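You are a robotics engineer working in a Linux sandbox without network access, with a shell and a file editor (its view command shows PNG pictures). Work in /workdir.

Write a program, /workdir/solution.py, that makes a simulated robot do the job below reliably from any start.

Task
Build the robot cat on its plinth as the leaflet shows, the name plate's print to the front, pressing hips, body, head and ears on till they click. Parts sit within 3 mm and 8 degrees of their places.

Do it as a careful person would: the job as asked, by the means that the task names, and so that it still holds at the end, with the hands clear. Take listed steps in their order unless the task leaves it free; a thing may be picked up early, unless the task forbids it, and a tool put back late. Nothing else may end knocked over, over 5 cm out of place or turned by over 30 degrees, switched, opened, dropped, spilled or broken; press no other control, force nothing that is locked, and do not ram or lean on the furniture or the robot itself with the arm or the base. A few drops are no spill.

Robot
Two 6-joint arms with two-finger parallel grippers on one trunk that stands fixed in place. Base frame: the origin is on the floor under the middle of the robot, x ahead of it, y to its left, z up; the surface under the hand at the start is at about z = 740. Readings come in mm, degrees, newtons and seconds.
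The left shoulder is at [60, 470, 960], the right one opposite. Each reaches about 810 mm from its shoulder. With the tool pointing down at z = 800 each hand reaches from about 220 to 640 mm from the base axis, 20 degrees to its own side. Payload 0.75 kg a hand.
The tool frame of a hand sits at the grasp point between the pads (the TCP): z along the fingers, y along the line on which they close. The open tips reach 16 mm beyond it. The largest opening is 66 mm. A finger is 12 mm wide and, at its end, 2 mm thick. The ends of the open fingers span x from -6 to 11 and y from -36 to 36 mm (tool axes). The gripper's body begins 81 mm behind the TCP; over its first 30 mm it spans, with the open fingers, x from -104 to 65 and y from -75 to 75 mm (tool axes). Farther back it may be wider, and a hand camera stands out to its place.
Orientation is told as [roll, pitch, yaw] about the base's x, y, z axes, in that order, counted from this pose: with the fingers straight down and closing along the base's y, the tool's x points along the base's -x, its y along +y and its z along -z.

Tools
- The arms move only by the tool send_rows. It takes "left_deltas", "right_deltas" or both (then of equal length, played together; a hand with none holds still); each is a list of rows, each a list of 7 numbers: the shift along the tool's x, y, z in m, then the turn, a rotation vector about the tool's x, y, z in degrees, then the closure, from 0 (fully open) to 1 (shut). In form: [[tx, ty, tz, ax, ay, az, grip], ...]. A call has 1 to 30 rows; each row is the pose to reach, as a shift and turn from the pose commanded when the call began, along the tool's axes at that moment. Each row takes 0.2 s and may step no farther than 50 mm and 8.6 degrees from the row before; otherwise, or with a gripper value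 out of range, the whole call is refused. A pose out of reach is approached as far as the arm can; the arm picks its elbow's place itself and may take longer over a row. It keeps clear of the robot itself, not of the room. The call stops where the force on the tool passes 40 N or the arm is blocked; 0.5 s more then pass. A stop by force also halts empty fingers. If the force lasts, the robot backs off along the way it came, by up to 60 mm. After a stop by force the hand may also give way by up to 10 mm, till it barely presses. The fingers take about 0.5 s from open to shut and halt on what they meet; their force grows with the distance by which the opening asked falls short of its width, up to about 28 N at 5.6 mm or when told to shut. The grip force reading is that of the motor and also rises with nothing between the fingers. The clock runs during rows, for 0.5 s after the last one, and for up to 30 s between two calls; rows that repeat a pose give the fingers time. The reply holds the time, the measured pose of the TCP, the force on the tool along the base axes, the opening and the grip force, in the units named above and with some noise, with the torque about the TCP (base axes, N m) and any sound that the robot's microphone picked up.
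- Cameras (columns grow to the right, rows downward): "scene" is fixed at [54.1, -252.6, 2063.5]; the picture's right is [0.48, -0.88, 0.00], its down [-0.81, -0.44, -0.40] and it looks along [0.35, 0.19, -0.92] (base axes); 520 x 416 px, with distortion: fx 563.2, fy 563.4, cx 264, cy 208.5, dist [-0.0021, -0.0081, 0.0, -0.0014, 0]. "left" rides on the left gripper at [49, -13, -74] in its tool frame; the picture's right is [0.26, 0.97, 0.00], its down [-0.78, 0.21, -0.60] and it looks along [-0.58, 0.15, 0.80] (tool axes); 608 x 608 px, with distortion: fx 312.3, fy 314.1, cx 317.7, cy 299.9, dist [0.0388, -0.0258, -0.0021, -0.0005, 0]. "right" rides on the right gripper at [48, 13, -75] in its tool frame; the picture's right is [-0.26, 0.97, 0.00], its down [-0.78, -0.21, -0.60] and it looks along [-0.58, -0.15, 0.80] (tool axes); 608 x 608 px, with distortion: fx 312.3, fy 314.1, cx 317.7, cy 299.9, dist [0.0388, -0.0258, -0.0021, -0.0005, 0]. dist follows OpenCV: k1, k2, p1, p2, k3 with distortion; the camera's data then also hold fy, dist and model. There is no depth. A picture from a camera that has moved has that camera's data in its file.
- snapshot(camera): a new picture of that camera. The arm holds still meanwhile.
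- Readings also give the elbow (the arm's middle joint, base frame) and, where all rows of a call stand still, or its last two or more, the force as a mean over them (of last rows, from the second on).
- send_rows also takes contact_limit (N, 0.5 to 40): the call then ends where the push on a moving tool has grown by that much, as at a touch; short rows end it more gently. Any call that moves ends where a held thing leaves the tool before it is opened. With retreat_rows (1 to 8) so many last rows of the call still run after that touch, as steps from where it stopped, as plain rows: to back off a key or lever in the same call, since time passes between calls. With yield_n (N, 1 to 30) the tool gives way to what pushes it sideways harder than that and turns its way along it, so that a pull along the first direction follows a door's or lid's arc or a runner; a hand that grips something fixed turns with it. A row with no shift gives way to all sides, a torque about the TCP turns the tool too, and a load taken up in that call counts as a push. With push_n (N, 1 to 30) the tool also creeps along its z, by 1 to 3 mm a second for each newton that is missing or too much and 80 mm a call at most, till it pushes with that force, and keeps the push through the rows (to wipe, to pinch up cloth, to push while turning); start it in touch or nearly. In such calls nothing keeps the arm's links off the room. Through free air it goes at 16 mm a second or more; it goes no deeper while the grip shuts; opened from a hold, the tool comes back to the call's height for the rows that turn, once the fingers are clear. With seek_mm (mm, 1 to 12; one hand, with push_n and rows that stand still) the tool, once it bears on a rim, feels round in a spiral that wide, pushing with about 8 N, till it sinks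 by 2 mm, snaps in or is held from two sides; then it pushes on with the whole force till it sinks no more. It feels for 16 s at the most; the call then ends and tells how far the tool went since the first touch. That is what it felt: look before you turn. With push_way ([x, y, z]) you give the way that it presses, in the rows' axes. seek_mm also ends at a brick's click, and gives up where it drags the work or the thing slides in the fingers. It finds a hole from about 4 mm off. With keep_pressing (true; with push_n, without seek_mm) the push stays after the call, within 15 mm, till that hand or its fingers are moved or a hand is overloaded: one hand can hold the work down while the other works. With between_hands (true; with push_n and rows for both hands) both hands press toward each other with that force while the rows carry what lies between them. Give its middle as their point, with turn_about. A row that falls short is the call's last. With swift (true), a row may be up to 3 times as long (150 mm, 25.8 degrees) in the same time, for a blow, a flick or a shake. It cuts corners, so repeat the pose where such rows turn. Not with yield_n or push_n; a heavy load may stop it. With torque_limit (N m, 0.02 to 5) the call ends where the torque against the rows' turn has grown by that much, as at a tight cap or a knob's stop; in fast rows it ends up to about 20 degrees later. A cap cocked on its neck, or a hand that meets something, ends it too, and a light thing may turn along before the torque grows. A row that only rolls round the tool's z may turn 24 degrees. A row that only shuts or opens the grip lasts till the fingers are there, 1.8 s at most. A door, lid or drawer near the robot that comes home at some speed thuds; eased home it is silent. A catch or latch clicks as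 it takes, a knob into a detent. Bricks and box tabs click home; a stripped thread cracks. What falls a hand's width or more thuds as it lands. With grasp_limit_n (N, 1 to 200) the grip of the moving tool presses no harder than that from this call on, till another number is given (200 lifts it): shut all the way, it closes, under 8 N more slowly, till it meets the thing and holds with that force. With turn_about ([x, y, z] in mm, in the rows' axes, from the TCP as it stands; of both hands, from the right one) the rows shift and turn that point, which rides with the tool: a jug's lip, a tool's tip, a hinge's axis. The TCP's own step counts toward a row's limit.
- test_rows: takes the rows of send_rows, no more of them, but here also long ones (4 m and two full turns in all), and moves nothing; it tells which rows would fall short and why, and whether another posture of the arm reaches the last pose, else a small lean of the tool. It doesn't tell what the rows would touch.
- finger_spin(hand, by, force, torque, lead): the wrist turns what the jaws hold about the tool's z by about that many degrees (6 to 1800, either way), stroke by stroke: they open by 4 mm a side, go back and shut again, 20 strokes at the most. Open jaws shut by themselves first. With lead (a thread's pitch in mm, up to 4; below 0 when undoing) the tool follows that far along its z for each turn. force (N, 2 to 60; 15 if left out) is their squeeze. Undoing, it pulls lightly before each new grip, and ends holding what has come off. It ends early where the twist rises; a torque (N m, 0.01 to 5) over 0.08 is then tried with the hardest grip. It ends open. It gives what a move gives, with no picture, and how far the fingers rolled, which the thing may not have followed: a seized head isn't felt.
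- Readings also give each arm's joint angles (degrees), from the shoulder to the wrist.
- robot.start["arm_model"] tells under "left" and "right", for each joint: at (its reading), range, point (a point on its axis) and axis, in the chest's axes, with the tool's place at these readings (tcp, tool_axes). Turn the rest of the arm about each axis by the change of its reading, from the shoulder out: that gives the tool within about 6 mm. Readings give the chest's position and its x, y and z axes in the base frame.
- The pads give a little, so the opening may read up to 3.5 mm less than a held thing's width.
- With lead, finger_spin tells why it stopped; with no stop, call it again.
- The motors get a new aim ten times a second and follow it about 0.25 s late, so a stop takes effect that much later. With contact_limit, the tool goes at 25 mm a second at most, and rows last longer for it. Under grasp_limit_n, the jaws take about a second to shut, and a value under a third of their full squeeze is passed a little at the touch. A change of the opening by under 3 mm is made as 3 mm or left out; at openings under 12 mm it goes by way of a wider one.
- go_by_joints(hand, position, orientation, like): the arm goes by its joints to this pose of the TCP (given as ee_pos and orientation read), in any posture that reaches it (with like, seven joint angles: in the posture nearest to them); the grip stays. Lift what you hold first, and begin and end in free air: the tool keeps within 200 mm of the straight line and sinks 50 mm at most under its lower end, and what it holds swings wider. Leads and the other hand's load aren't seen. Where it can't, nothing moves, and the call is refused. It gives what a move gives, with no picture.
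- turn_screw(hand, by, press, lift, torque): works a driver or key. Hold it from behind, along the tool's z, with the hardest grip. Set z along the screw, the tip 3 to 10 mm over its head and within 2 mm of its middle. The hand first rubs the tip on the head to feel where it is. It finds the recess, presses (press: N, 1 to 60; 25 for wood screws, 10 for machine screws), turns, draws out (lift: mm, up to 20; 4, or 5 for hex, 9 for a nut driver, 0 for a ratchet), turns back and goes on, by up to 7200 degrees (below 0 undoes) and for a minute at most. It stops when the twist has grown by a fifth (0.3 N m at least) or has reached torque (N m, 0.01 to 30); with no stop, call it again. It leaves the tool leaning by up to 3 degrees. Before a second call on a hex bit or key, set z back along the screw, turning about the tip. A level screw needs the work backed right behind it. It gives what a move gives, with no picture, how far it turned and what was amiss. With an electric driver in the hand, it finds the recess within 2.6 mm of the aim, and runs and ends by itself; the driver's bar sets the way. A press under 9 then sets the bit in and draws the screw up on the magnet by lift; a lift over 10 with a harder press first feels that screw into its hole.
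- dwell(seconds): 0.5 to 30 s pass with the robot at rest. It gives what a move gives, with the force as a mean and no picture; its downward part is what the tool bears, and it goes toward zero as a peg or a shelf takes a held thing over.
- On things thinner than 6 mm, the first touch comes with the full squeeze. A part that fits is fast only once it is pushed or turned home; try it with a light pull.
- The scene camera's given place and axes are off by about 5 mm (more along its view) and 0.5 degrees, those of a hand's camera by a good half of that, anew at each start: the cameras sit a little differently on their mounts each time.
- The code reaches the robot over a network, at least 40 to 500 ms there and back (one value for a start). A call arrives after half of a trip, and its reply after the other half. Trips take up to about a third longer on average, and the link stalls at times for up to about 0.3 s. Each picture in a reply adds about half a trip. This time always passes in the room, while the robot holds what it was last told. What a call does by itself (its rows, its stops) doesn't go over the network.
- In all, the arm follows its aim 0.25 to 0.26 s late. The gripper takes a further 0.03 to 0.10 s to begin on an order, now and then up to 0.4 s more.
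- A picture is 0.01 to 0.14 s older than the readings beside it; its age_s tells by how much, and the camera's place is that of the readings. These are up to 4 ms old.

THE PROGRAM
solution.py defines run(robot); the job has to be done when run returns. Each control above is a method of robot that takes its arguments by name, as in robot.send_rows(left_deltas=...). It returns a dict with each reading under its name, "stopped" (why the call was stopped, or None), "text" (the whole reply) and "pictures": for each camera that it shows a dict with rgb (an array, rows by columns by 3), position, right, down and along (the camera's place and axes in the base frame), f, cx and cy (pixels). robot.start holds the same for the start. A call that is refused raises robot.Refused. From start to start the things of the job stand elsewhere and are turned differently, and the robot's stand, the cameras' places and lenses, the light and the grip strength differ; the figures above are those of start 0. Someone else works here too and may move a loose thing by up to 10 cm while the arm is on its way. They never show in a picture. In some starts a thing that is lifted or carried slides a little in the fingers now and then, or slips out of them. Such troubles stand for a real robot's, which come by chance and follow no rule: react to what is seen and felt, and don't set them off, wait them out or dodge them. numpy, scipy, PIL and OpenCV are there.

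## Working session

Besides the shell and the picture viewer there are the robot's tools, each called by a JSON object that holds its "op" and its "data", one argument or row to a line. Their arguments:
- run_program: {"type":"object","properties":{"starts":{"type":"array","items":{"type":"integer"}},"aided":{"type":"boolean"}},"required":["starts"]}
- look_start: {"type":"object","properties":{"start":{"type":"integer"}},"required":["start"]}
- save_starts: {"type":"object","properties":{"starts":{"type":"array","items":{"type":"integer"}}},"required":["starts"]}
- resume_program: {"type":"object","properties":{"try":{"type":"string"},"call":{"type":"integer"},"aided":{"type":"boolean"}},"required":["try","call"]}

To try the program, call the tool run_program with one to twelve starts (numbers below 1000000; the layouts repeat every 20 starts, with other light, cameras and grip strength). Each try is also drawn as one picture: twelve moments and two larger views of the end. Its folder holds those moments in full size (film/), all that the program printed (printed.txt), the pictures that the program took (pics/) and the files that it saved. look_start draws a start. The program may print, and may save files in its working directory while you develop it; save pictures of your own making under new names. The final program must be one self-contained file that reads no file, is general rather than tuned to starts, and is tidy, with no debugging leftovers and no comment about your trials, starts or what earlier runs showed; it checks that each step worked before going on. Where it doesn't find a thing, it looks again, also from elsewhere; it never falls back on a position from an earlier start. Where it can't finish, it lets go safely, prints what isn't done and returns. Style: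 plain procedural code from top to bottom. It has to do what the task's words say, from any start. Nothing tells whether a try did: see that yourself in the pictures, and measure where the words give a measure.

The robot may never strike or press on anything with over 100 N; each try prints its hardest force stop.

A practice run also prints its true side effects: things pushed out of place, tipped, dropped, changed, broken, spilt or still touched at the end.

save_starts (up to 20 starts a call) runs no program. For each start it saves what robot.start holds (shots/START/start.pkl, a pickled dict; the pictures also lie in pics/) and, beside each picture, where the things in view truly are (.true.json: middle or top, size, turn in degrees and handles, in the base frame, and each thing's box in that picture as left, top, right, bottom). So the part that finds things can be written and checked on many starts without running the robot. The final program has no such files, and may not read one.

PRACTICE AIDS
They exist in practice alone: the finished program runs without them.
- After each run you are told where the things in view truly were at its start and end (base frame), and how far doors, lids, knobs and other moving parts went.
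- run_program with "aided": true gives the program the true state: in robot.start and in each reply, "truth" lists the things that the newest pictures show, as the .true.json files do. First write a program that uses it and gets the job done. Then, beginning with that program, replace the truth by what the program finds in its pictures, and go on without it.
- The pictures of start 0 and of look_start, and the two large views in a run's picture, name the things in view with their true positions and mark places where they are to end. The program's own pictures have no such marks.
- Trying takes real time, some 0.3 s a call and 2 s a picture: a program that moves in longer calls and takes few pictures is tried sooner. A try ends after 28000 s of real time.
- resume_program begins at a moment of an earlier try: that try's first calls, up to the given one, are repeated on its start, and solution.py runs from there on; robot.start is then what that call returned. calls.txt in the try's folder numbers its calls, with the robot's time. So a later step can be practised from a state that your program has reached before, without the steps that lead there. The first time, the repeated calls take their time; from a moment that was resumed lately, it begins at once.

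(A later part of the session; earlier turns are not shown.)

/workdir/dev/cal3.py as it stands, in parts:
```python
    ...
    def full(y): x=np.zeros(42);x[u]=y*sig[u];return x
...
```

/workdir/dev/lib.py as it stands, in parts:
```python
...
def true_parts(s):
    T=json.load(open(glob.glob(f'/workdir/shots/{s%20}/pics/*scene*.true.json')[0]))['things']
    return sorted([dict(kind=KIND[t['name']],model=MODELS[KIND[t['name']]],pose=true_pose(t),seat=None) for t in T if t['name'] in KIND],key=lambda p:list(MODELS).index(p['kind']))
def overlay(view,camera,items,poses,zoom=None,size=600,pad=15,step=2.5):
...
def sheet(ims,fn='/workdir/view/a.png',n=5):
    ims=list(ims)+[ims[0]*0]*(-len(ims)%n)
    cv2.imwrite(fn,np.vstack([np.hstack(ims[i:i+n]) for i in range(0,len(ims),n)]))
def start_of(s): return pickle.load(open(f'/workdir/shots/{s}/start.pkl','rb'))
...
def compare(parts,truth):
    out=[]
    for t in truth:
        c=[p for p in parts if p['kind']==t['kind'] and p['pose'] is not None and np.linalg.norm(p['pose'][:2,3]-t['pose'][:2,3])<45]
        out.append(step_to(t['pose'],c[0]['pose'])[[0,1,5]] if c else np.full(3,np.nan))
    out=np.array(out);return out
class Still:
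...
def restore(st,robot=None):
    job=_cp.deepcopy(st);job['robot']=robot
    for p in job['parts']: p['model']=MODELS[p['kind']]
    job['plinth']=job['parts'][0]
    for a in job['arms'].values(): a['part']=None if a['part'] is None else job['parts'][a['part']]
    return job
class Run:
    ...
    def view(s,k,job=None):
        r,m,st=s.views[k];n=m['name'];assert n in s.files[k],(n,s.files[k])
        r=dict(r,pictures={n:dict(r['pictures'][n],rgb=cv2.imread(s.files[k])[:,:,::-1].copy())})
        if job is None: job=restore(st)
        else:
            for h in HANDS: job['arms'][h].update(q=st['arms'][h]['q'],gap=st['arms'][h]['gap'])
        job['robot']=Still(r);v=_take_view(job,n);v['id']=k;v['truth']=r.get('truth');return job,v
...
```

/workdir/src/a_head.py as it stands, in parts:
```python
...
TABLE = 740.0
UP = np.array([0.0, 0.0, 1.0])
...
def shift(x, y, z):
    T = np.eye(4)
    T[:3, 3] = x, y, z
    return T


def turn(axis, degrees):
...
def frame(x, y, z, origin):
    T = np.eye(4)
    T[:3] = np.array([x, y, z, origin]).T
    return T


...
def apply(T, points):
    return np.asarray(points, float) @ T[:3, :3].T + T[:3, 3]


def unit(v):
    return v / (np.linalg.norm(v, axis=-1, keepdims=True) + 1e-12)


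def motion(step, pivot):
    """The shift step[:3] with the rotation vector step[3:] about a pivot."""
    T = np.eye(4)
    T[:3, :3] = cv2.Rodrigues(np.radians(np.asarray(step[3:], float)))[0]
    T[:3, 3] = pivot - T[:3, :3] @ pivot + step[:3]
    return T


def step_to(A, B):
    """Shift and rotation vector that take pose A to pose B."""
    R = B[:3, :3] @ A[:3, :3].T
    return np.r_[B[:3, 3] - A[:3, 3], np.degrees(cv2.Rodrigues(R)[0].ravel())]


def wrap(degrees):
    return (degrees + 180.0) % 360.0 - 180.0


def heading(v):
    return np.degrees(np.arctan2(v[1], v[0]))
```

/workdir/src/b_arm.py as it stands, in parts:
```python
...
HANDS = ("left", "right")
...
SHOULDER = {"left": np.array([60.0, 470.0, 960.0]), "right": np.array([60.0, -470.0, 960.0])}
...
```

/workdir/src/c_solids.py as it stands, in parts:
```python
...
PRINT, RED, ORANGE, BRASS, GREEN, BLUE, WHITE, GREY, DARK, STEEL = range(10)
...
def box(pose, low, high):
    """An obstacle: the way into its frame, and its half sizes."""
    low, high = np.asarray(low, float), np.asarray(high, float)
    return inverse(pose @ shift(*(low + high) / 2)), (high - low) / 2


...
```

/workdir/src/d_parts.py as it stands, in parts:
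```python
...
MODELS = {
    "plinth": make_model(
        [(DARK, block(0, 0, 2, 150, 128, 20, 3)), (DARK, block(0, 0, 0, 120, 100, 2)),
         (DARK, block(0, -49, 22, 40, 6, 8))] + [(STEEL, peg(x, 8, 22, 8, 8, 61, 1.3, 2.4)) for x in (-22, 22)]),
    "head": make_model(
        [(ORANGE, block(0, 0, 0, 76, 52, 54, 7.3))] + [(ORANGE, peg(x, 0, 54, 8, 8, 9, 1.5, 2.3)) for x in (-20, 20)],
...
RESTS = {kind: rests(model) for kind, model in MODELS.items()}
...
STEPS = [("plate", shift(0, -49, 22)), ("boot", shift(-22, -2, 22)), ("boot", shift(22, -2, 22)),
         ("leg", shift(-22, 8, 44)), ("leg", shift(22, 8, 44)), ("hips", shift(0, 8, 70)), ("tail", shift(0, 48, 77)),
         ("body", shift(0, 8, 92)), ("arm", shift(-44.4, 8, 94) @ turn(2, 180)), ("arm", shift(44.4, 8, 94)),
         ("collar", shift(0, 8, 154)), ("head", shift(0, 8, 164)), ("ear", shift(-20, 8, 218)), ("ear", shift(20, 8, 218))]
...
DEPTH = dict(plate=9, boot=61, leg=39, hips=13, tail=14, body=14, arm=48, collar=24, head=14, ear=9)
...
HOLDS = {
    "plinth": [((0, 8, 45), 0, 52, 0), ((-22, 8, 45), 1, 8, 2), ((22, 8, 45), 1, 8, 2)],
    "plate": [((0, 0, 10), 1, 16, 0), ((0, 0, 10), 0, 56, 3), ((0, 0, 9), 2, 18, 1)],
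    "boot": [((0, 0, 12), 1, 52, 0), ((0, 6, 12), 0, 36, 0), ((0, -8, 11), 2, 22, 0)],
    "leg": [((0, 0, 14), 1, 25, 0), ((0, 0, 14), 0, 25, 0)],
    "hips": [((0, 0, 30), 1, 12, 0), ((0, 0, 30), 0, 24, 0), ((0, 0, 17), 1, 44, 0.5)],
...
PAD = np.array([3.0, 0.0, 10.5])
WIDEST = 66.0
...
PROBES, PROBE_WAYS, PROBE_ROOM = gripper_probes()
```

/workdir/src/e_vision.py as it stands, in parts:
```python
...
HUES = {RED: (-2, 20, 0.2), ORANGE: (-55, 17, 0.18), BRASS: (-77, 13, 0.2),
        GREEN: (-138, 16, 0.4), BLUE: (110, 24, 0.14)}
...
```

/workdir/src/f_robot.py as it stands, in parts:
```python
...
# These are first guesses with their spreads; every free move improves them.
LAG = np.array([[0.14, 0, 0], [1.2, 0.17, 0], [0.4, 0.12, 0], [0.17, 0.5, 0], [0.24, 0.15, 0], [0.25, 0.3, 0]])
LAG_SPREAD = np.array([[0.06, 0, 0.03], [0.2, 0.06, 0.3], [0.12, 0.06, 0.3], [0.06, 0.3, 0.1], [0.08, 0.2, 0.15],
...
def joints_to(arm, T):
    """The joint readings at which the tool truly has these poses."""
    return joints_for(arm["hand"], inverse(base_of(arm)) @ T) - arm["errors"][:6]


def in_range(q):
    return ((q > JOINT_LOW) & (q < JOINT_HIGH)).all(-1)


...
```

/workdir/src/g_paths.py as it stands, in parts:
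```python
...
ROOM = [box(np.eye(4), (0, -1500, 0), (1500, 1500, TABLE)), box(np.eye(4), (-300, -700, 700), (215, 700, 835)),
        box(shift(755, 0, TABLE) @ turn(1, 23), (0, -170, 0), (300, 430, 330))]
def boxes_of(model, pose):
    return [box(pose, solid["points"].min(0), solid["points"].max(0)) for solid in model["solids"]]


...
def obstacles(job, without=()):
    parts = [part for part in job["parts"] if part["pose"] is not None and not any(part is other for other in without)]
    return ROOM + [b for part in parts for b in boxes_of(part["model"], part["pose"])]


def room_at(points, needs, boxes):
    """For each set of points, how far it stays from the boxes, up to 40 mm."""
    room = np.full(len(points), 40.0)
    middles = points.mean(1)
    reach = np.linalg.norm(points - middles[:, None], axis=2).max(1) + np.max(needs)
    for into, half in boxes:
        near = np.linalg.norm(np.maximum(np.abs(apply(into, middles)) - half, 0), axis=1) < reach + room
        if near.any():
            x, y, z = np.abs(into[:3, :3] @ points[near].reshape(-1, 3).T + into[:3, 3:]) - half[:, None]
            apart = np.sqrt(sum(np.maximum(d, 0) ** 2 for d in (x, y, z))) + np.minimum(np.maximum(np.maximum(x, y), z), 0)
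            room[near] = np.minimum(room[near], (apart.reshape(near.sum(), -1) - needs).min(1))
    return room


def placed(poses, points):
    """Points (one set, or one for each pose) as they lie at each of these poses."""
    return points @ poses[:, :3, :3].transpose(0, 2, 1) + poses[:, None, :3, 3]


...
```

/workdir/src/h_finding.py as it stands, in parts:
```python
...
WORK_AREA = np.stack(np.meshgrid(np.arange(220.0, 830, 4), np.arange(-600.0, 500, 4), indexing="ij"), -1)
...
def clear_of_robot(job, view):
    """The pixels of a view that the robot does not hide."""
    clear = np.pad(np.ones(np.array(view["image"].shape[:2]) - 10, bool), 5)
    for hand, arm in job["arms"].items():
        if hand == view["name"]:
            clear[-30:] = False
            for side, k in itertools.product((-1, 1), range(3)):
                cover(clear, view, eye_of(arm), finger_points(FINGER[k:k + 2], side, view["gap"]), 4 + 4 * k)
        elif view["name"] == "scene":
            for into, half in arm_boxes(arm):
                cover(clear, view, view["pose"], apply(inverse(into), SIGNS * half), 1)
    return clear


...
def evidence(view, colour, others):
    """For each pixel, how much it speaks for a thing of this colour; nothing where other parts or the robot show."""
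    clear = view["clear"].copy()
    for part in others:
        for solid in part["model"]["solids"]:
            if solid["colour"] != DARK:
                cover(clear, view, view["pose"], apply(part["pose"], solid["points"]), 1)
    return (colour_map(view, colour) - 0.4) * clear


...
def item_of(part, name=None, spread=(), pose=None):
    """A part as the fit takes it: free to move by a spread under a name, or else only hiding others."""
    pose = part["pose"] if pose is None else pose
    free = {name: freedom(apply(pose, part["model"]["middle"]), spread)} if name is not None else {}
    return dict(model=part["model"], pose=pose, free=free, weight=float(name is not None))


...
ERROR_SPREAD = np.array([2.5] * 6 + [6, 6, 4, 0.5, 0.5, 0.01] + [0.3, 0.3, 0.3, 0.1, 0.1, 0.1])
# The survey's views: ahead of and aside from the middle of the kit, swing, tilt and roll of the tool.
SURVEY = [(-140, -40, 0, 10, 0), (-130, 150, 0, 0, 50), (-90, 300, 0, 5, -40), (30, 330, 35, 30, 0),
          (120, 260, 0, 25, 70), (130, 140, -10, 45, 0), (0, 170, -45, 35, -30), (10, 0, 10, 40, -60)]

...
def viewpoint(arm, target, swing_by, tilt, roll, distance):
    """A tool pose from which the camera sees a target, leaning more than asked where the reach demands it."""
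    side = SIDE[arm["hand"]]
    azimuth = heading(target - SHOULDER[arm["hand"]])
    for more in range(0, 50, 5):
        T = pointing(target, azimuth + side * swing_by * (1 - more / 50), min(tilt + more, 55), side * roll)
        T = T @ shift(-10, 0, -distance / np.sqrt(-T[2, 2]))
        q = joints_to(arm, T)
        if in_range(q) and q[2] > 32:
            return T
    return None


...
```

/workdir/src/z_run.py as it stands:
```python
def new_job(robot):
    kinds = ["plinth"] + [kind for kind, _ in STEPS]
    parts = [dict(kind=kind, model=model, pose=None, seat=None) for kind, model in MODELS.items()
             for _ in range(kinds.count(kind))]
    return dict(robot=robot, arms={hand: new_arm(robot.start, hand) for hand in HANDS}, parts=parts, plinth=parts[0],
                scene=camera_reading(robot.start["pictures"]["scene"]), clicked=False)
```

```bash
cd /workdir; for s in 0 2 13; do grep -v cand runs/007_start$s/out.txt | cut -c1-200; done; cat > dev/t.py <<'E'
exec(open('/workdir/dev/lib.py').read())
for s in(0,2,13):
    R=Run(f'007_start{s}');job=restore(R.marks[0][1]);c=compare(job['parts'],true_parts(s));print(c.T.round(1))
ims=[]
for k in range(17):
    _,v=R.view(k,job);P=[p for p in job['parts'] if p['pose'] is not None];ims.append(overlay(v,v['pose'],[item_of(p,1,[1]*6) for p in P],[p['pose'] for p in P],size=320))
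sheet(ims,n=6)
E
python3 dev/t.py
```

```text
  38.4 fingers [-4.77  1.1   2.22 -0.09 -0.17 -0.05] 0.6843629343629344
  38.4 colours [-1.03 -0.04 -0.02  3.65 -0.66 -4.53  6.77  8.07  2.74]
  68.8 fingers [ 4.48  0.95 -3.96  0.1   0.17  0.02] 0.7201195219123506
  68.8 colours [ 0.04  0.39 -0.03 -0.04  0.81 -0.12 12.15  5.36  1.32]
  68.8 adjust [0.88 0.92 0.86 0.87 0.87 0.86 0.88 0.9  0.88 0.85 0.85 0.88 0.9  0.9  0.93 0.93 0.86]
  68.8 adjust [0.88 0.92 0.87 0.87 0.87 0.86 0.87 0.91 0.88 0.86 0.85 0.89 0.9  0.9  0.93 0.93 0.86]
  68.8 adjust [0.88 0.92 0.92 0.91 0.86 0.86 0.88 0.9  0.89 0.89 0.85 0.89 0.91 0.9  0.93 0.93 0.84]
  68.8 adjust [0.88 0.92 0.91 0.91 0.86 0.86 0.89 0.9  0.9  0.89 0.85 0.89 0.91 0.9  0.93 0.93 0.85]
  68.8 == MARK surveyed call 39 pic 17 cpu 11
  68.8 [-0.9  -0.01  0.08  3.62 -0.71 -4.38  8.63  9.96 -0.05 -0.31 -0.08  0.   -4.58  0.81  2.27 -0.1  -0.18 -0.03] 
 [[ 0.15  1.14  0.43  0.17  0.23  0.15]
 [ 0.    0.22  0.12  0.78  0.29  0.31]
 [ 0.   -0.24 -0.06  0.02  0.04  0.02]]
  68.8 [-0.14  0.6  -0.34  0.    0.86 -0.17  8.32  4.96  0.54  0.14 -0.32 -0.02  4.24  0.94 -3.19  0.18  0.24  0.01] 
 [[ 0.16  1.04  0.43  0.14  0.28  0.17]
 [ 0.    0.16  0.11  0.74  0.12  0.31]
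 [ 0.02  0.15 -0.03  0.02 -0.05 -0.01]]
  68.8 cpu 11.191642174
  45.6 fingers [ 4.69 -0.86 -3.75 -0.01  0.32  0.07] 0.6542145593869731
  45.6 colours [ 0.71  0.58 -0.39 -3.77 -0.99 -2.15  8.36 14.27  1.35]
  81.3 fingers [-0.58 -1.85  0.16  0.01 -0.04  0.1 ] 0.7763713080168776
  81.3 colours [ 1.55  0.34 -0.26 -3.13 -0.72  0.25 17.84 13.96  0.12]
  81.3 adjust [0.93 0.85 0.92 0.71 0.88 0.87 0.85 0.93 0.85 0.84 0.87 0.94 0.9  0.91 0.92 0.92 0.87]
  81.3 adjust [0.93 0.84 0.91 0.7  0.88 0.86 0.86 0.93 0.84 0.85 0.87 0.93 0.9  0.91 0.92 0.92 0.87]
  81.3 adjust [0.93 0.92 0.96 0.93 0.91 0.88 0.93 0.93 0.88 0.88 0.88 0.96 0.91 0.9  0.91 0.91 0.87]
  81.3 adjust [0.93 0.92 0.96 0.93 0.91 0.89 0.93 0.93 0.88 0.88 0.9  0.96 0.91 0.9  0.91 0.92 0.87]
  81.3 == MARK surveyed call 39 pic 17 cpu 11
  81.3 [ 0.77  1.23 -0.58 -3.72 -0.94 -2.25  8.66 13.21  3.84 -0.12 -0.51  0.05  4.73 -0.75 -2.02 -0.    0.38  0.06] 
 [[ 0.18  1.2   0.35  0.23  0.26  0.16]
 [ 0.    0.25  0.1   0.48  0.5   0.24]
 [-0.02 -0.34 -0.04  0.04  0.01 -0.05]]
  81.3 [ 1.19 -0.08  0.21 -2.91 -0.73 -0.16 18.63 18.72 -0.26 -0.28 -0.25 -0.   -0.38 -2.22  1.27 -0.14 -0.11  0.13] 
 [[ 0.21  1.18  0.53  0.1   0.3   0.25]
 [ 0.    0.19  0.13  0.52  0.15  0.34]
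 [-0.    0.04 -0.03 -0.01 -0.02  0.02]]
  81.3 cpu 10.656891825
  41.8 fingers [-0.46 -2.89  1.55  0.04 -0.01 -0.14] 0.7011070110701108
  41.8 colours [-0.22  0.12 -0.22  0.03 -1.47 -2.07 -3.58 -0.37 -2.25]
  75.4 fingers [-4.41 -0.98  4.77 -0.07  0.1   0.25] 0.8379237288135594
  75.4 colours [ -0.83   1.78  -2.16   1.6   -1.94  -1.55 -13.01 -12.27   3.93]
  75.4 adjust [0.91 0.91 0.86 0.85 0.84 0.84 0.9  0.9  0.89 0.92 0.83 0.8  0.88 0.91 0.92 0.9  0.86]
  75.4 adjust [0.92 0.92 0.87 0.85 0.83 0.85 0.9  0.89 0.89 0.92 0.88 0.84 0.89 0.92 0.92 0.91 0.85]
  75.4 adjust [0.93 0.91 0.92 0.93 0.85 0.85 0.92 0.9  0.91 0.92 0.86 0.88 0.92 0.94 0.93 0.91 0.87]
  75.4 adjust [0.93 0.92 0.92 0.93 0.85 0.85 0.91 0.89 0.91 0.92 0.86 0.91 0.92 0.94 0.92 0.91 0.88]
  75.4 == MARK surveyed call 39 pic 17 cpu 11
  75.4 [ 0.17  0.37 -0.15 -0.3  -0.76 -2.    4.06 -6.27  1.73 -0.03 -0.1   0.03 -0.38 -2.87  2.38 -0.14 -0.07 -0.14] 
 [[ 0.14  1.19  0.45  0.21  0.29  0.27]
 [ 0.    0.23  0.11  0.76  0.28  0.28]
 [-0.02 -0.33  0.    0.14 -0.05 -0.12]]
  75.4 [-0.78 -0.79 -0.21  1.71 -1.95 -1.39 -3.08 -6.57 -2.29  0.01  0.66 -0.   -5.01 -1.36  5.   -0.17  0.27  0.27] 
 [[ 0.18  0.99  0.39  0.14  0.2   0.19]
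 [ 0.    0.21  0.11  0.92  0.09  0.33]
 [ 0.   -0.12 -0.    0.06  0.01 -0.05]]
  75.4 cpu 11.494577007
[[ 8.9  8.   9.1  8.8  7.7  7.3  9.3 10.   8.3  7.8  9.3  7.9  9.2  nan  nan]
 [ 4.3  3.5  4.2  5.1  5.   4.1  4.8  4.6  4.7  4.9  5.4  3.8  4.7  nan  nan]
 [-0.6 -0.4  0.2 -0.6  0.  -0.  -0.1 -0.   0.1  0.  -0.3 -0.1 -0.6  nan  nan]]
[[ 18.8  19.2  17.6  17.3  19.5  20.3  17.   17.6  19.5  20.1  16.5  19.8  16.2   nan   nan]
 [ 17.7  19.3  18.7  17.3  17.3  18.2  18.   19.   18.   18.9  18.2  17.2  18.7   nan   nan]
 [  0.7   0.4   0.7   0.1   0.7   0.5   0.9   0.6   1.2  -0.8  -0.3 179.8   0.3   nan   nan]]
[[ 6.6  6.2  7.7  7.1  6.4  6.2  7.2  7.4  6.   6.3  6.6  6.2  7.5  nan  nan]
 [-7.  -7.3 -6.7 -6.1 -7.  -7.3 -6.  -6.6 -7.  -6.2 -7.  -6.8 -7.3  nan  nan]
 [-0.6  0.   0.1  0.7 -0.1 -0.7 -0.1  0.1 -0.4  0.6  0.1  0.3  0.2  nan  nan]]
```

View /workdir/view/a.png

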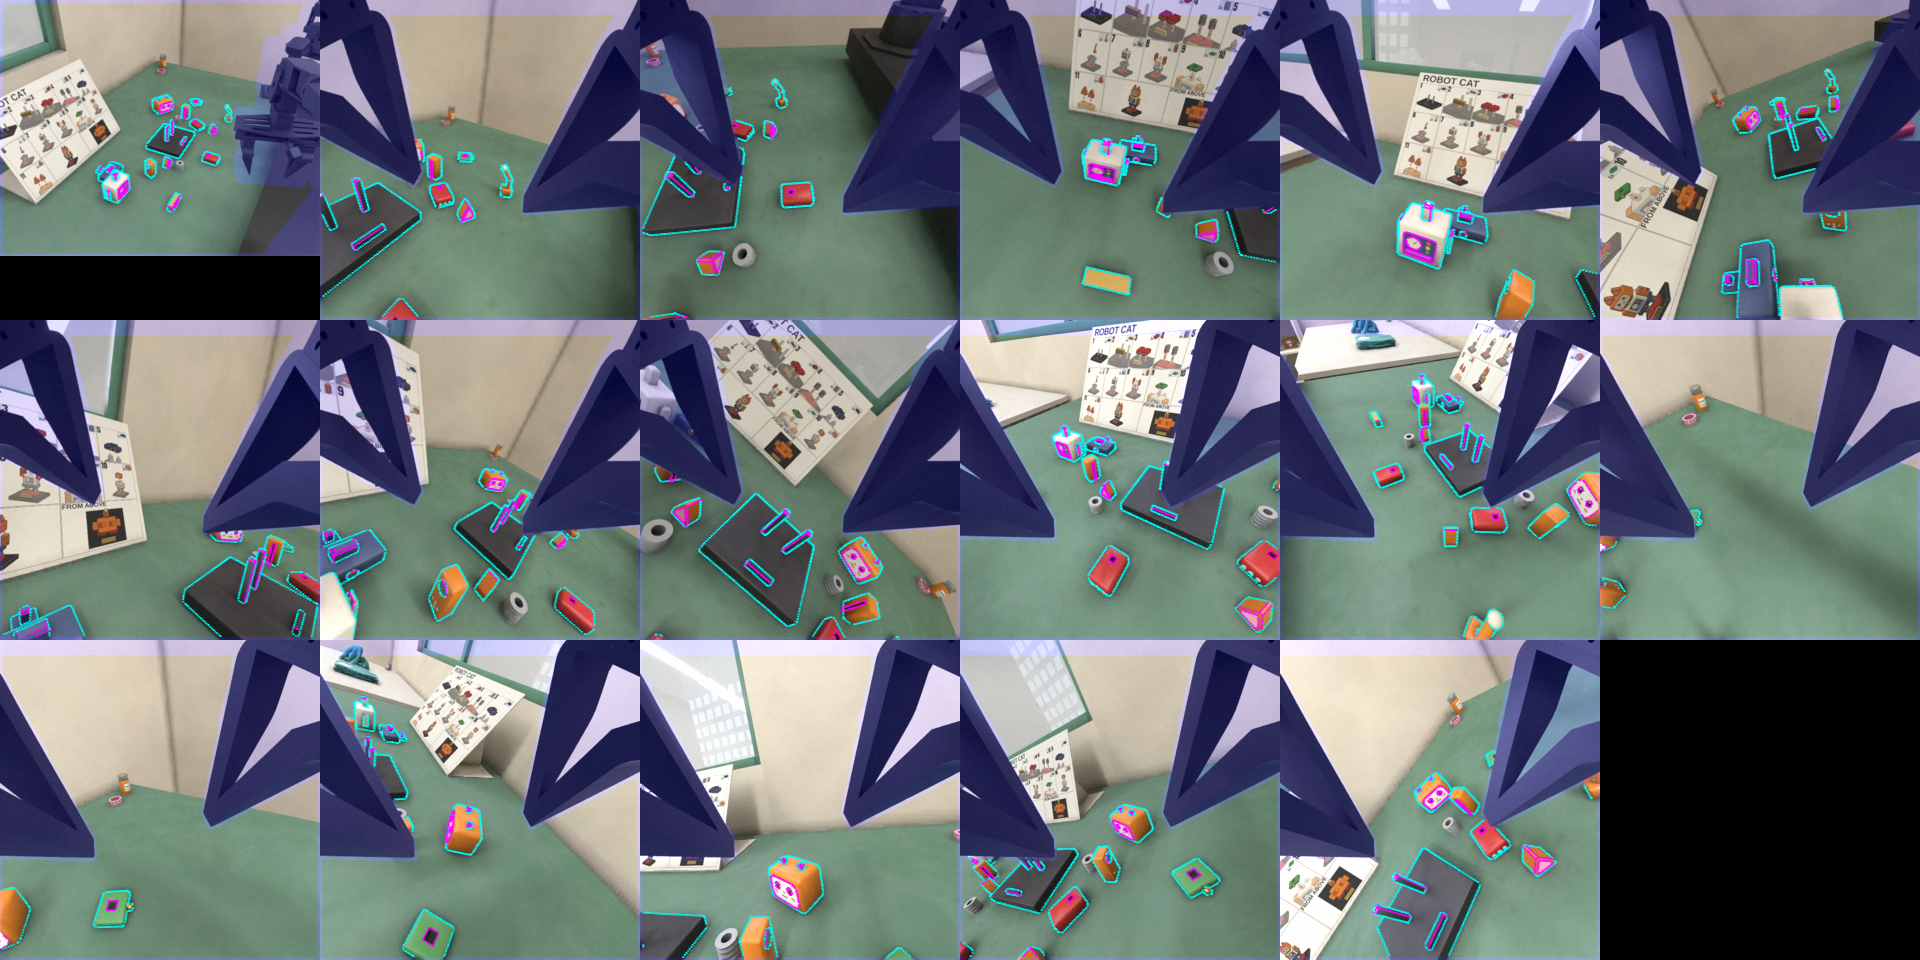

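```bash
cd /workdir && python3 - <<'E'
s=open('src/h_finding.py').read()
s=s.replace('''if solid["colour"] != DARK:''','''if solid["colour"] != DARK or colour not in HUES:''')
s=s.replace("T @ shift(-10, 0, -distance","T @ shift(25, 0, -distance")
s=s.replace('''SURVEY = [(-140, -40, 0, 10, 0), (-130, 150, 0, 0, 50), (-90, 300, 0, 5, -40), (30, 330, 35, 30, 0),
          (120, 260, 0, 25, 70), (130, 140, -10, 45, 0), (0, 170, -45, 35, -30), (10, 0, 10, 40, -60)]''',
'''SURVEY = [(-120, -30, 0, 10, 0), (-110, 140, 0, 0, 60), (-70, 260, 0, 5, 20), (40, 280, 35, 30, 10),
          (110, 230, 0, 20, 90), (120, 170, 0, 42, 0), (10, 160, -40, 30, 10), (10, 0, 10, 40, -60)]''')
s=s.replace('''    for hand, arm in job["arms"].items():
        arm["errors"] += result["x"][hand] * ERROR_SPREAD
    for part, pose in zip(parts, result["poses"]):
        part["pose"] = pose
    job["scene"] = scene["pose"] = result["cameras"][-1]
''','''    for hand, arm in job["arms"].items():
        arm["errors"] += result["x"][hand] * ERROR_SPREAD
    common = np.mean([arm["errors"][6:8] for arm in job["arms"].values()], 0)
    for arm in job["arms"].values():
        arm["errors"][6:8] -= common
    for part, pose in zip(parts, result["poses"]):
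        part["pose"] = shift(*-common, 0) @ pose
    job["scene"] = scene["pose"] = shift(*-common, 0) @ result["cameras"][-1]
''')
open('src/h_finding.py','w').write(s)
s=open('src/f_robot.py').read()
s=s.replace("[[0.14, 0, 0], [1.2, 0.17, 0], [0.4, 0.12, 0], [0.17, 0.5, 0], [0.24, 0.15, 0], [0.25, 0.3, 0]]","[[0.17, 0, 0], [1.12, 0.2, 0], [0.43, 0.11, 0], [0.17, 0.7, 0], [0.26, 0.2, 0], [0.2, 0.3, 0]]")
open('src/f_robot.py','w').write(s)
E
cat > src/i_plan.py <<'E'
# ---------------------------------------------------------------- choosing grasps

SPARE = 11.0
LIFT = 50.0
REGRASP_COST = 5.0


def grasp_table(kind):
    """All tool poses, in a part's frame, that pinch it, with their widths and costs."""
    rows = []
    for (point, axis, width, cost), flip, angle in itertools.product(HOLDS[kind], (1, -1), range(0, 360, 10)):
        y, z = flip * np.eye(3)[axis], turn(axis, angle)[:3, (axis + 1) % 3]
        rows.append((frame(np.cross(y, z), y, z, point) @ shift(*-PAD), width, cost))
    return [np.array(column, float) for column in zip(*rows)]


GRASPS = {kind: grasp_table(kind) for kind in MODELS}


def backed_off(tools, distance):
    """Tool poses moved up by a distance, within the plane of their fingers' faces."""
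    y, above = tools[..., :3, 1], tools.copy()
    above[..., :3, 3] += unit(UP - y * y[..., 2:]) * distance
    return above


def grasp_costs(arm, part, pose, rise, boxes):
    """How awkward each grasp is for an arm with the part at a pose; infinite where it is out of reach or in the way."""
    grasps, widths, own = GRASPS[part["kind"]]
    tools, costs = pose @ grasps, np.full(len(own), np.inf)
    low, high = joints_to(arm, tools), joints_to(arm, backed_off(tools, rise))
    k = np.nonzero(in_range(low) & in_range(high) & (tools[:, 2, 2] < -0.3) & (np.abs(tools[:, 2, 1]) < 0.7))[0]
    boxes, room = boxes + boxes_of(part["model"], pose), np.full(len(own), np.inf)
    for height in (0, 12, 30, rise):
        if len(k):
            probes = PROBES + PROBE_WAYS * np.minimum(widths[k] + SPARE, WIDEST)[:, None, None]
            room[k] = np.minimum(room[k], room_at(placed(backed_off(tools[k], height), probes), PROBE_ROOM, boxes, 6.0))
            k = k[room[k] > 1]
    tilt = np.degrees(np.arccos(np.clip(-tools[k, 2, 2], -1, 1)))
    stretch, straight_wrist = np.maximum([42, 28] - np.minimum(low[k], high[k])[:, [2, 4]], 0).T
    costs[k] = (own[k] + (tilt / 30) ** 2 + (6 - room[k]) ** 2 / 12 + (stretch / 12) ** 2 + (straight_wrist / 12) ** 2
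                + (low[k, 5] / 130) ** 2)
    return costs


def cost_table(job, part, poses, rise, boxes):
    """The costs of all grasps of both arms, a row for each pose."""
    return np.array([np.concatenate([grasp_costs(arm, part, pose, rise, boxes) for arm in job["arms"].values()])
                     for pose in poses])


def alike(part, pose):
    """The poses in which a part is just the same as in this one."""
    if part["kind"] != "leg":
        return [pose]
    return [pose @ flip @ turn(2, yaw) for flip in (np.eye(4), shift(0, 0, 26) @ turn(0, 180)) for yaw in range(0, 360, 15)]


def free_spots(job, part):
    """Clear places on the table near a part: two that are handy for each arm, and one that both reach."""
    grid = WORK_AREA[::4, ::4].reshape(-1, 2)
    points = np.c_[grid, np.full(len(grid), TABLE + 8)][:, None]
    size = np.linalg.norm(part["model"]["points"] - part["model"]["middle"], axis=1).max()
    room = room_at(points, size, obstacles(job, [part])[1:] + job["reserved"], 60.0)
    reaches = [np.linalg.norm(grid - SHOULDER[hand][:2], axis=1) for hand in HANDS]
    spots = []
    for reach in reaches + reaches + [np.maximum(*reaches) - 60]:
        cost = (60 - room) / 12 + np.linalg.norm(grid - part["pose"][:2, 3], axis=1) / 100 + ((reach - 440) / 90) ** 2
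        cost[(room < 12) | (reach > 600)] = np.inf
        for spot in spots:
            cost[np.linalg.norm(grid - spot, axis=1) < 60] = np.inf
        if np.isfinite(cost.min()):
            spots.append(grid[cost.argmin()])
    return spots


def plan_carry(job, part, goals, rise):
    """The first carry on the best way to take a part to one of the goals, by way of the table if need be."""
    boxes, starts = obstacles(job, [part]), alike(part, part["pose"])
    taking, leaving = cost_table(job, part, starts, LIFT, boxes), 2 * cost_table(job, part, goals, rise, boxes)
    ends = list(goals)
    if np.isfinite(taking).any() and (taking.min(0) + leaving.min(0)).min() > taking.min() + leaving.min() + REGRASP_COST:
        lies = RESTS[part["kind"]][:1 if max(pose[2, 2] for pose in starts) > 0.95 else None]
        stops = [shift(*spot, 0) @ turn(2, yaw) @ lie for spot in free_spots(job, part) for lie in lies
                 for yaw in range(0, 360, 30)]
        between, direct = cost_table(job, part, stops, LIFT, boxes).reshape(len(stops), leaving.shape[1]), leaving
        for _ in range(4):
            onward = (between + leaving.min(0)).min(1, keepdims=True) + REGRASP_COST
            leaving = np.vstack([direct, between + onward])
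        ends += stops
    totals = taking.min(0) + leaving.min(0)
    best = totals.argmin()
    hand, grasp = divmod(best, len(totals) // 2)
    end = leaving[:, best].argmin()
    return dict(cost=totals[best], arm=job["arms"][HANDS[hand]], grasp=GRASPS[part["kind"]][0][grasp],
                width=GRASPS[part["kind"]][1][grasp], start=starts[taking[:, best].argmin()], end=ends[end],
                final=end < len(goals))


E
sed -i 's/^def room_at(points, needs, boxes):/def room_at(points, needs, boxes, most=40.0):/; s/how far it stays from the boxes, up to 40 mm/how far it stays from the boxes, up to a limit/; s/room = np.full(len(points), 40.0)/room = np.full(len(points), most)/' src/g_paths.py
sed -i 's/clicked=False)/reserved=[], clicked=False)/' src/z_run.py
cat > dev/t.py <<'E'
exec(open('/workdir/dev/lib.py').read())
mode=sys.argv[1]
for s in range(20):
    job=new_job(Still(start_of(s)));job['parts']=true_parts(s);job['plinth']=pl=job['parts'][0];t0=time.time();out=[]
    if mode=='canon':
        new=shift(float(sys.argv[2]),float(sys.argv[3]),740)@turn(2,-90)
        job['reserved']=[box(motion(step_to(pl['pose'],new)*k,pl['pose'][:3,3])@pl['pose'],(-90,-80,0),(90,80,40)) for k in np.linspace(0,1,5)]
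        for p in job['parts'][1:]:
            if room_at(apply(p['pose'],p['model']['points'])[None],0,job['reserved'])[0]<0:
                c=plan_carry(job,p,[shift(*sp,0)@turn(2,y)@RESTS[p['kind']][0] for sp in free_spots(job,p) for y in(-120,-90,-60)],LIFT);out.append('[%s %.0f]'%(p['kind'],c['cost']));p['pose']=c['end']
        pl['pose']=new;job['reserved']=[]
    for kind,seat in STEPS:
        best=None
        for p in job['parts']:
            if p['kind']==kind and p['seat'] is None:
                c=plan_carry(job,p,alike(p,pl['pose']@seat),DEPTH[kind]+15)
                if best is None or c['cost']<best[0]['cost']: best=c,p
        c,p=best;tl=lambda P:np.degrees(np.arccos(-(P@c['grasp'])[2,2]))
        out.append('%s %s'%(kind[:3],'XXXX' if np.isinf(c['cost']) else '%s%.0f/%.0f%s'%(c['arm']['hand'][0].upper(),tl(c['start']),tl(c['end']),'' if c['final'] else '*%.0f'%c['cost'])))
        p['pose']=pl['pose']@seat;p['seat']=seat
    print(s,round(time.time()-t0),' '.join(out))
E
python3 dev/t.py canon 390 0 & python3 dev/t.py stay > /tmp/o.txt; wait; cat /tmp/o.txt
```

```text
0 8 [boot 0] [ear 0] [leg 0] pla L0/0 boo L0/0 boo R0/0 leg R10/10 leg R0/0 hip XXXX tai R10/10 bod L20/20 arm L20/20 arm R20/20 col R10/10 hea R30/30 ear L10/10 ear R10/10
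1 9 [boot 1] [arm 1] [ear 0] [leg 4] pla L0/0 boo R0/0 boo R0/0 leg L0/0 leg R10/10 hip XXXX tai R10/10 bod L10/10 arm L0/0 arm R20/20 col R20/20 hea R40/40 ear R20/20 ear R0/0*6
2 6 [boot 0] [boot 0] pla L0/0 boo L0/0 boo R0/0 leg R10/10 leg XXXX hip L20/20 tai R10/10 bod L10/10 arm L20/20 arm R20/20 col R10/10 hea R20/20 ear L10/10 ear R10/10
3 9 [hips inf] [boot 0] [boot 0] [leg 0] pla L0/0 boo L0/0 boo R0/0 leg R10/10 leg R0/0 hip L0/0 tai R10/10 bod L10/10 arm L20/20 arm R20/20 col R10/10 hea R20/20 ear R20/20 ear L20/20
4 6 [boot 0] pla L0/0 boo L0/0 boo R0/0 leg L0/0 leg R0/0 hip XXXX tai R10/10 bod L10/10 arm L20/20 arm R20/20 col R10/10 hea R20/20 ear L10/10 ear R10/10
5 8 [boot 1] [leg 0] pla L0/0 boo R40/40 boo R0/0 leg L0/0 leg R0/0 hip XXXX tai R10/10 bod L20/20 arm L20/20 arm R20/20 col R10/10 hea R20/20 ear R20/20 ear L30/30
6 9 [boot 0] [ear 0] [leg 2] pla L0/0 boo L0/0 boo R10/10 leg L0/0 leg R0/0 hip XXXX tai R10/10 bod L10/10 arm L20/20 arm R20/20 col R10/10 hea R20/20 ear R20/20 ear L0/0*7
7 9 [boot 0] [boot 0] [leg 0] pla L0/0 boo R0/0 boo R0/0 leg L0/0 leg R0/0 hip XXXX tai R10/10 bod L10/10 arm L20/20 arm R20/20 col R10/10 hea R10/10*16 ear L10/10 ear R10/10
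8 8 [boot 0] [leg 2] [leg 0] pla L0/0 boo L0/0 boo R0/0 leg L0/0 leg R0/0 hip XXXX tai R10/10 bod L10/10 arm L20/20 arm R20/20 col R10/10 hea R20/20 ear L10/10 ear R10/10
9 7 [boot 1] [leg 0] pla L0/0 boo L0/0 boo R0/0 leg R10/10 leg R0/0 hip XXXX tai R10/10 bod L10/10 arm L20/20 arm R20/20 col R10/10 hea R70/70*30 ear L10/10 ear R10/10
10 7 [boot 0] [boot 0] [arm 1] pla L0/0 boo L0/0 boo R0/0 leg R10/10 leg L20/20 hip XXXX tai R10/10 bod L10/10 arm L0/0 arm R20/20 col R10/10 hea R30/30 ear L10/10 ear R10/10
11 7 [boot 1] [ear 0] pla L0/0 boo L0/0 boo R0/0 leg R10/10 leg L20/20 hip XXXX tai R10/10 bod L10/10 arm L20/20 arm R20/20 col R10/10 hea R70/70*29 ear L10/10 ear R10/10
12 9 [boot 0] [arm 1] [leg 2] [leg 0] pla L0/0 boo L0/0 boo R0/0 leg L0/0 leg R0/0 hip XXXX tai R10/10 bod L10/10 arm L0/0 arm R20/20 col R10/10 hea R20/20 ear L10/10 ear R10/10
13 7 [boot 0] [ear 2] [leg 0] pla L0/0 boo R40/40 boo R0/0 leg L0/0 leg R0/0 hip L20/20 tai R10/10 bod L10/10 arm L20/20 arm R20/20 col R10/10 hea R30/30 ear L10/10 ear R10/10
14 6 [boot 0] [boot 0] pla L0/0 boo L0/0 boo R0/0 leg R10/10 leg L20/20 hip XXXX tai R10/10 bod L10/10 arm L20/20 arm R20/20 col R10/10 hea R30/30 ear L10/10 ear R10/10
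15 7 [hips inf] [boot 1] pla L0/0 boo R40/40 boo R0/0 leg R10/10 leg L10/10 hip L0/0 tai R10/10 bod L10/10 arm L20/20 arm R20/20 col R10/10 hea R20/20 ear L10/10 ear R10/10
16 6 [boot 0] pla L0/0 boo L0/0 boo R0/0 leg L20/20 leg R20/20 hip XXXX tai R10/10 bod L10/10 arm L20/20 arm R20/20 col R10/10 hea R70/70*29 ear L10/10 ear R10/10
17 6 [boot 0] pla L0/0 boo R40/40 boo R0/0 leg R10/10 leg L20/20 hip XXXX tai R10/10 bod L10/10 arm L20/20 arm R10/10 col R10/10 hea R20/20 ear R20/20 ear L30/30
18 6 [boot 0] [arm 1] pla L0/0 boo R0/0 boo R0/0 leg R10/10 leg L10/10 hip XXXX tai R10/10 bod L10/10 arm L10/10 arm R20/20 col R10/10 hea R40/40 ear L10/10 ear R10/10
19 5 [boot 1] [boot 0] pla L0/0 boo L0/0 boo R0/0 leg R10/10 leg L20/20 hip XXXX tai R10/10 bod L30/30 arm L20/20 arm R20/20 col R10/10 hea XXXX ear L10/10 ear R10/10
0 12 pla L0/0*8 boo R40/40 boo XXXX leg R20/20 leg R20/20 hip XXXX tai R0/0*11 bod L20/20*19 arm L40/40 arm R40/40 col XXXX hea R60/60 ear R40/40 ear XXXX
1 11 pla L0/0*17 boo R40/40 boo XXXX leg R30/30 leg L30/30*11 hip XXXX tai R40/40 bod L0/0*15 arm L60/60 arm XXXX col XXXX hea XXXX ear R40/40 ear XXXX
2 7 pla L0/0*10 boo XXXX boo XXXX leg R40/40 leg XXXX hip L20/20*23 tai R50/50 bod L20/20*21 arm XXXX arm R40/40 col XXXX hea R50/50 ear XXXX ear R50/50
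3 9 pla L0/0*25 boo R40/40 boo XXXX leg R40/40 leg R40/40 hip XXXX tai R0/0*22 bod L0/0*17 arm L50/50 arm XXXX col XXXX hea XXXX ear R40/40 ear XXXX
4 11 pla L0/0*16 boo R40/40 boo XXXX leg R30/30 leg L0/0*8 hip XXXX tai R0/0*16 bod L0/0*16 arm L50/50 arm XXXX col XXXX hea R20/20*33 ear R40/40 ear XXXX
5 7 pla L0/0*12 boo XXXX boo XXXX leg R40/40 leg R30/30 hip XXXX tai XXXX bod L30/30*20 arm XXXX arm R30/30 col XXXX hea R20/20*24 ear R50/50 ear L0/0*11
6 14 pla L10/10*11 boo R0/0*13 boo XXXX leg R30/30 leg L20/20*8 hip XXXX tai R40/40 bod L30/30*18 arm L50/50 arm R60/60 col XXXX hea R70/70 ear R40/40 ear XXXX
7 8 pla L0/0*8 boo R40/40 boo R20/20 leg R20/20 leg R30/30 hip XXXX tai R0/0*10 bod L10/10*18 arm XXXX arm R30/30 col R20/20 hea R10/10*22 ear R0/0*16 ear L0/0*13
8 10 pla L0/0*19 boo R40/40 boo XXXX leg R30/30 leg R30/30 hip XXXX tai R40/40 bod L0/0*18 arm L60/60 arm XXXX col XXXX hea R70/70 ear R40/40 ear XXXX
9 7 pla R30/30 boo XXXX boo R20/20 leg R30/30 leg R20/20 hip XXXX tai XXXX bod L0/0*15 arm XXXX arm R20/20 col R20/20 hea R70/70*33 ear R40/40 ear L0/0*9
10 8 pla L0/0*9 boo XXXX boo R20/20 leg R30/30 leg L20/20*7 hip XXXX tai R0/0*22 bod L0/0*18 arm XXXX arm R30/30 col XXXX hea R40/40 ear R50/50 ear L0/0*12
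11 11 pla L0/0*8 boo R40/40 boo XXXX leg R30/30 leg L20/20*8 hip XXXX tai R0/0*14 bod L10/10*18 arm L50/50 arm XXXX col XXXX hea R70/70 ear L0/0*22 ear XXXX
12 6 pla L0/0*10 boo XXXX boo XXXX leg R40/40 leg R20/20 hip XXXX tai XXXX bod L0/0*18 arm XXXX arm R30/30 col XXXX hea R10/10*24 ear R50/50 ear L0/0*12
13 11 pla L0/0*6 boo R40/40 boo R10/10 leg R20/20 leg R10/10 hip L20/20*16 tai R0/0*10 bod L0/0*12 arm L50/50 arm R20/20 col R20/20 hea R30/30 ear R40/40 ear L10/10*13
14 9 pla L0/0*18 boo R40/40 boo XXXX leg R30/30 leg L20/20*9 hip XXXX tai R0/0*17 bod L10/10*21 arm XXXX arm XXXX col XXXX hea R70/70 ear R40/40 ear XXXX
15 11 pla L0/0*8 boo R40/40 boo XXXX leg R30/30 leg L10/10*7 hip XXXX tai R30/30 bod L0/0*15 arm L50/50 arm XXXX col XXXX hea R20/20*50 ear R40/40 ear XXXX
16 11 pla L0/0*7 boo R40/40 boo L10/10*12 leg R30/30 leg L20/20*7 hip XXXX tai R0/0*7 bod L0/0*12 arm L40/40 arm R40/40 col R20/20 hea R70/70 ear R20/20 ear XXXX
17 7 pla L0/0*7 boo XXXX boo R10/10 leg R30/30 leg L20/20*7 hip XXXX tai R0/0*24 bod L10/10*17 arm XXXX arm R20/20 col R20/20 hea R30/30 ear R40/40 ear R30/30
18 9 pla L0/0*19 boo R50/50 boo XXXX leg R40/40 leg L10/10*9 hip XXXX tai R0/0*23 bod L10/10*19 arm XXXX arm XXXX col XXXX hea R70/70 ear R50/50 ear XXXX
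19 7 pla L0/0*8 boo XXXX boo R20/20 leg R30/30 leg L20/20*7 hip XXXX tai XXXX bod L30/30*20 arm XXXX arm R20/20 col R20/20 hea XXXX ear R40/40 ear L0/0*9
```

```bash
cd /workdir && cat > dev/t2.py <<'E'
exec(open('/workdir/dev/lib.py').read())
for s in range(20):
    job=new_job(Still(start_of(s)));job['parts']=P=true_parts(s);out=[]
    for kind,h in(('hips','left'),('head','right'),('plinth','right')):
        p=[p for p in P if p['kind']==kind][0];a=job['arms'][h];d=p['pose'][:2,3]-SHOULDER[h][:2]
        rest=[b for o in P if o['kind'] in('body','arm','ear') and kind=='hips' or kind=='plinth' and o is not p for b in boxes_of(o['model'],o['pose'])]
        r=[]
        for B in(ROOM[:1],ROOM,ROOM[:1]+rest):
            c=grasp_costs(a,p,p['pose'],LIFT,B);k=c.argmin();r.append('  --- ' if np.isinf(c[k]) else 'h%d t%2.0f'%(k//72,np.degrees(np.arccos(-GRASPS[kind][0][k][2,2]))))
        out.append('%s x%.0f r%.0f off%4.0f: %s'%(kind,p['pose'][0,3],np.linalg.norm(d),wrap(heading(d)-heading(p['pose'][:,1])),' '.join(r)))
    print('%2d'%s,' | '.join(out))
E
python3 dev/t2.py; python3 - <<'E'
import pickle,cv2,numpy as np
L=pickle.load(open('/workdir/runs/004_start2/log.pkl','rb'))
ims=[list(r['pictures'].values())[0]['rgb'][::-1,::-1,::-1][130:430,130:400] for t,r,c in L if t=='hand']
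cv2.imwrite('/workdir/view/b.png',np.hstack([cv2.resize((255*(i/255.)**.6).astype(np.uint8),None,fx=1.8,fy=1.8,interpolation=cv2.INTER_CUBIC) for i in ims]))
E
```

```text
 0 hips x630 r686 off -28:   ---    ---    ---  | head x688 r646 off  49: h0 t30 h0 t30 h0 t30 | plinth x554 r638 off  26: h0 t20 h0 t20 h0 t20
 1 hips x679 r727 off -36:   ---    ---    ---  | head x684 r651 off  37: h0 t40 h0 t40 h0 t40 | plinth x615 r664 off   6: h0 t30 h0 t30 h0 t30
 2 hips x627 r646 off -33: h1 t20 h1 t20 h1 t20 | head x673 r649 off  59: h0 t20 h0 t20 h0 t20 | plinth x574 r669 off  44: h0 t40 h0 t40 h0 t40
 3 hips x644 r695 off -43:   ---    ---    ---  | head x674 r628 off  -7: h1 t20 h1 t20 h1 t20 | plinth x612 r686 off   2: h0 t40 h0 t40 h0 t40
 4 hips x656 r691 off -25:   ---    ---    ---  | head x672 r644 off  -4: h1 t20 h1 t20 h1 t20 | plinth x583 r665 off  17: h0 t30 h0 t30 h0 t30
 5 hips x663 r699 off -39:   ---    ---    ---  | head x696 r652 off  22: h1 t20 h1 t20 h1 t20 | plinth x595 r675 off  60: h2 t30 h2 t30 h2 t30
 6 hips x632 r681 off -52:   ---    ---    ---  | head x693 r653 off -12: h1 t20 h1 t20 h1 t20 | plinth x575 r655 off  28: h0 t30 h0 t30 h0 t30
 7 hips x622 r701 off -47:   ---    ---    ---  | head x640 r615 off  -8: h1 t10 h1 t10 h1 t10 | plinth x581 r624 off  33: h0 t20 h0 t20 h0 t20
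 8 hips x647 r699 off -32:   ---    ---    ---  | head x655 r639 off  11: h1 t20 h1 t20 h1 t20 | plinth x604 r675 off  19: h0 t30 h0 t30 h0 t30
 9 hips x661 r683 off -14:   ---    ---    ---  | head x685 r666 off   8: h1 t70 h1 t70 h1 t70 | plinth x579 r650 off  70: h2 t20 h2 t20 h2 t20
10 hips x646 r707 off -45:   ---    ---    ---  | head x683 r643 off  42: h0 t30 h0 t30 h0 t30 | plinth x583 r652 off  48: h0 t30 h0 t30 h0 t30
11 hips x641 r696 off -40:   ---    ---    ---  | head x717 r678 off -16: h1 t70 h1 t70 h1 t70 | plinth x570 r645 off  25: h0 t20 h0 t20 h0 t20
12 hips x648 r674 off -33:   ---    ---    ---  | head x663 r625 off  -7: h1 t20 h1 t20 h1 t20 | plinth x620 r672 off  57: h2 t30 h2 t30 h2 t30
13 hips x621 r641 off -33: h1 t20 h1 t20 h1 t20 | head x678 r648 off  45: h0 t30 h0 t30 h0 t30 | plinth x536 r611 off  35: h0 t20 h0 t20 h0 t20
14 hips x640 r706 off -57:   ---    ---    ---  | head x665 r630 off  28: h0 t30 h0 t30 h0 t30 | plinth x617 r674 off  16: h0 t30 h0 t30 h0 t30
15 hips x627 r692 off -40:   ---    ---    ---  | head x650 r634 off  -6: h1 t20 h1 t20 h1 t20 | plinth x564 r642 off  23: h0 t20 h0 t20 h0 t20
16 hips x646 r713 off -31:   ---    ---    ---  | head x739 r708 off  18: h1 t70 h1 t70 h1 t70 | plinth x538 r602 off  16: h0 t10 h0 t10 h0 t10
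17 hips x652 r685 off -32:   ---    ---    ---  | head x649 r622 off  50: h0 t20 h0 t20 h0 t20 | plinth x553 r637 off  61: h2 t20 h2 t20 h2 t20
18 hips x641 r689 off -34:   ---    ---    ---  | head x659 r635 off  30: h0 t40 h0 t40 h0 t40 | plinth x617 r688 off  28: h0 t40 h0 t40 h0 t40
19 hips x630 r682 off -23:   ---    ---    ---  | head x723 r701 off  -0:   ---    ---    ---  | plinth x577 r640 off  63: h2 t20 h2 t20 h2 t20
```

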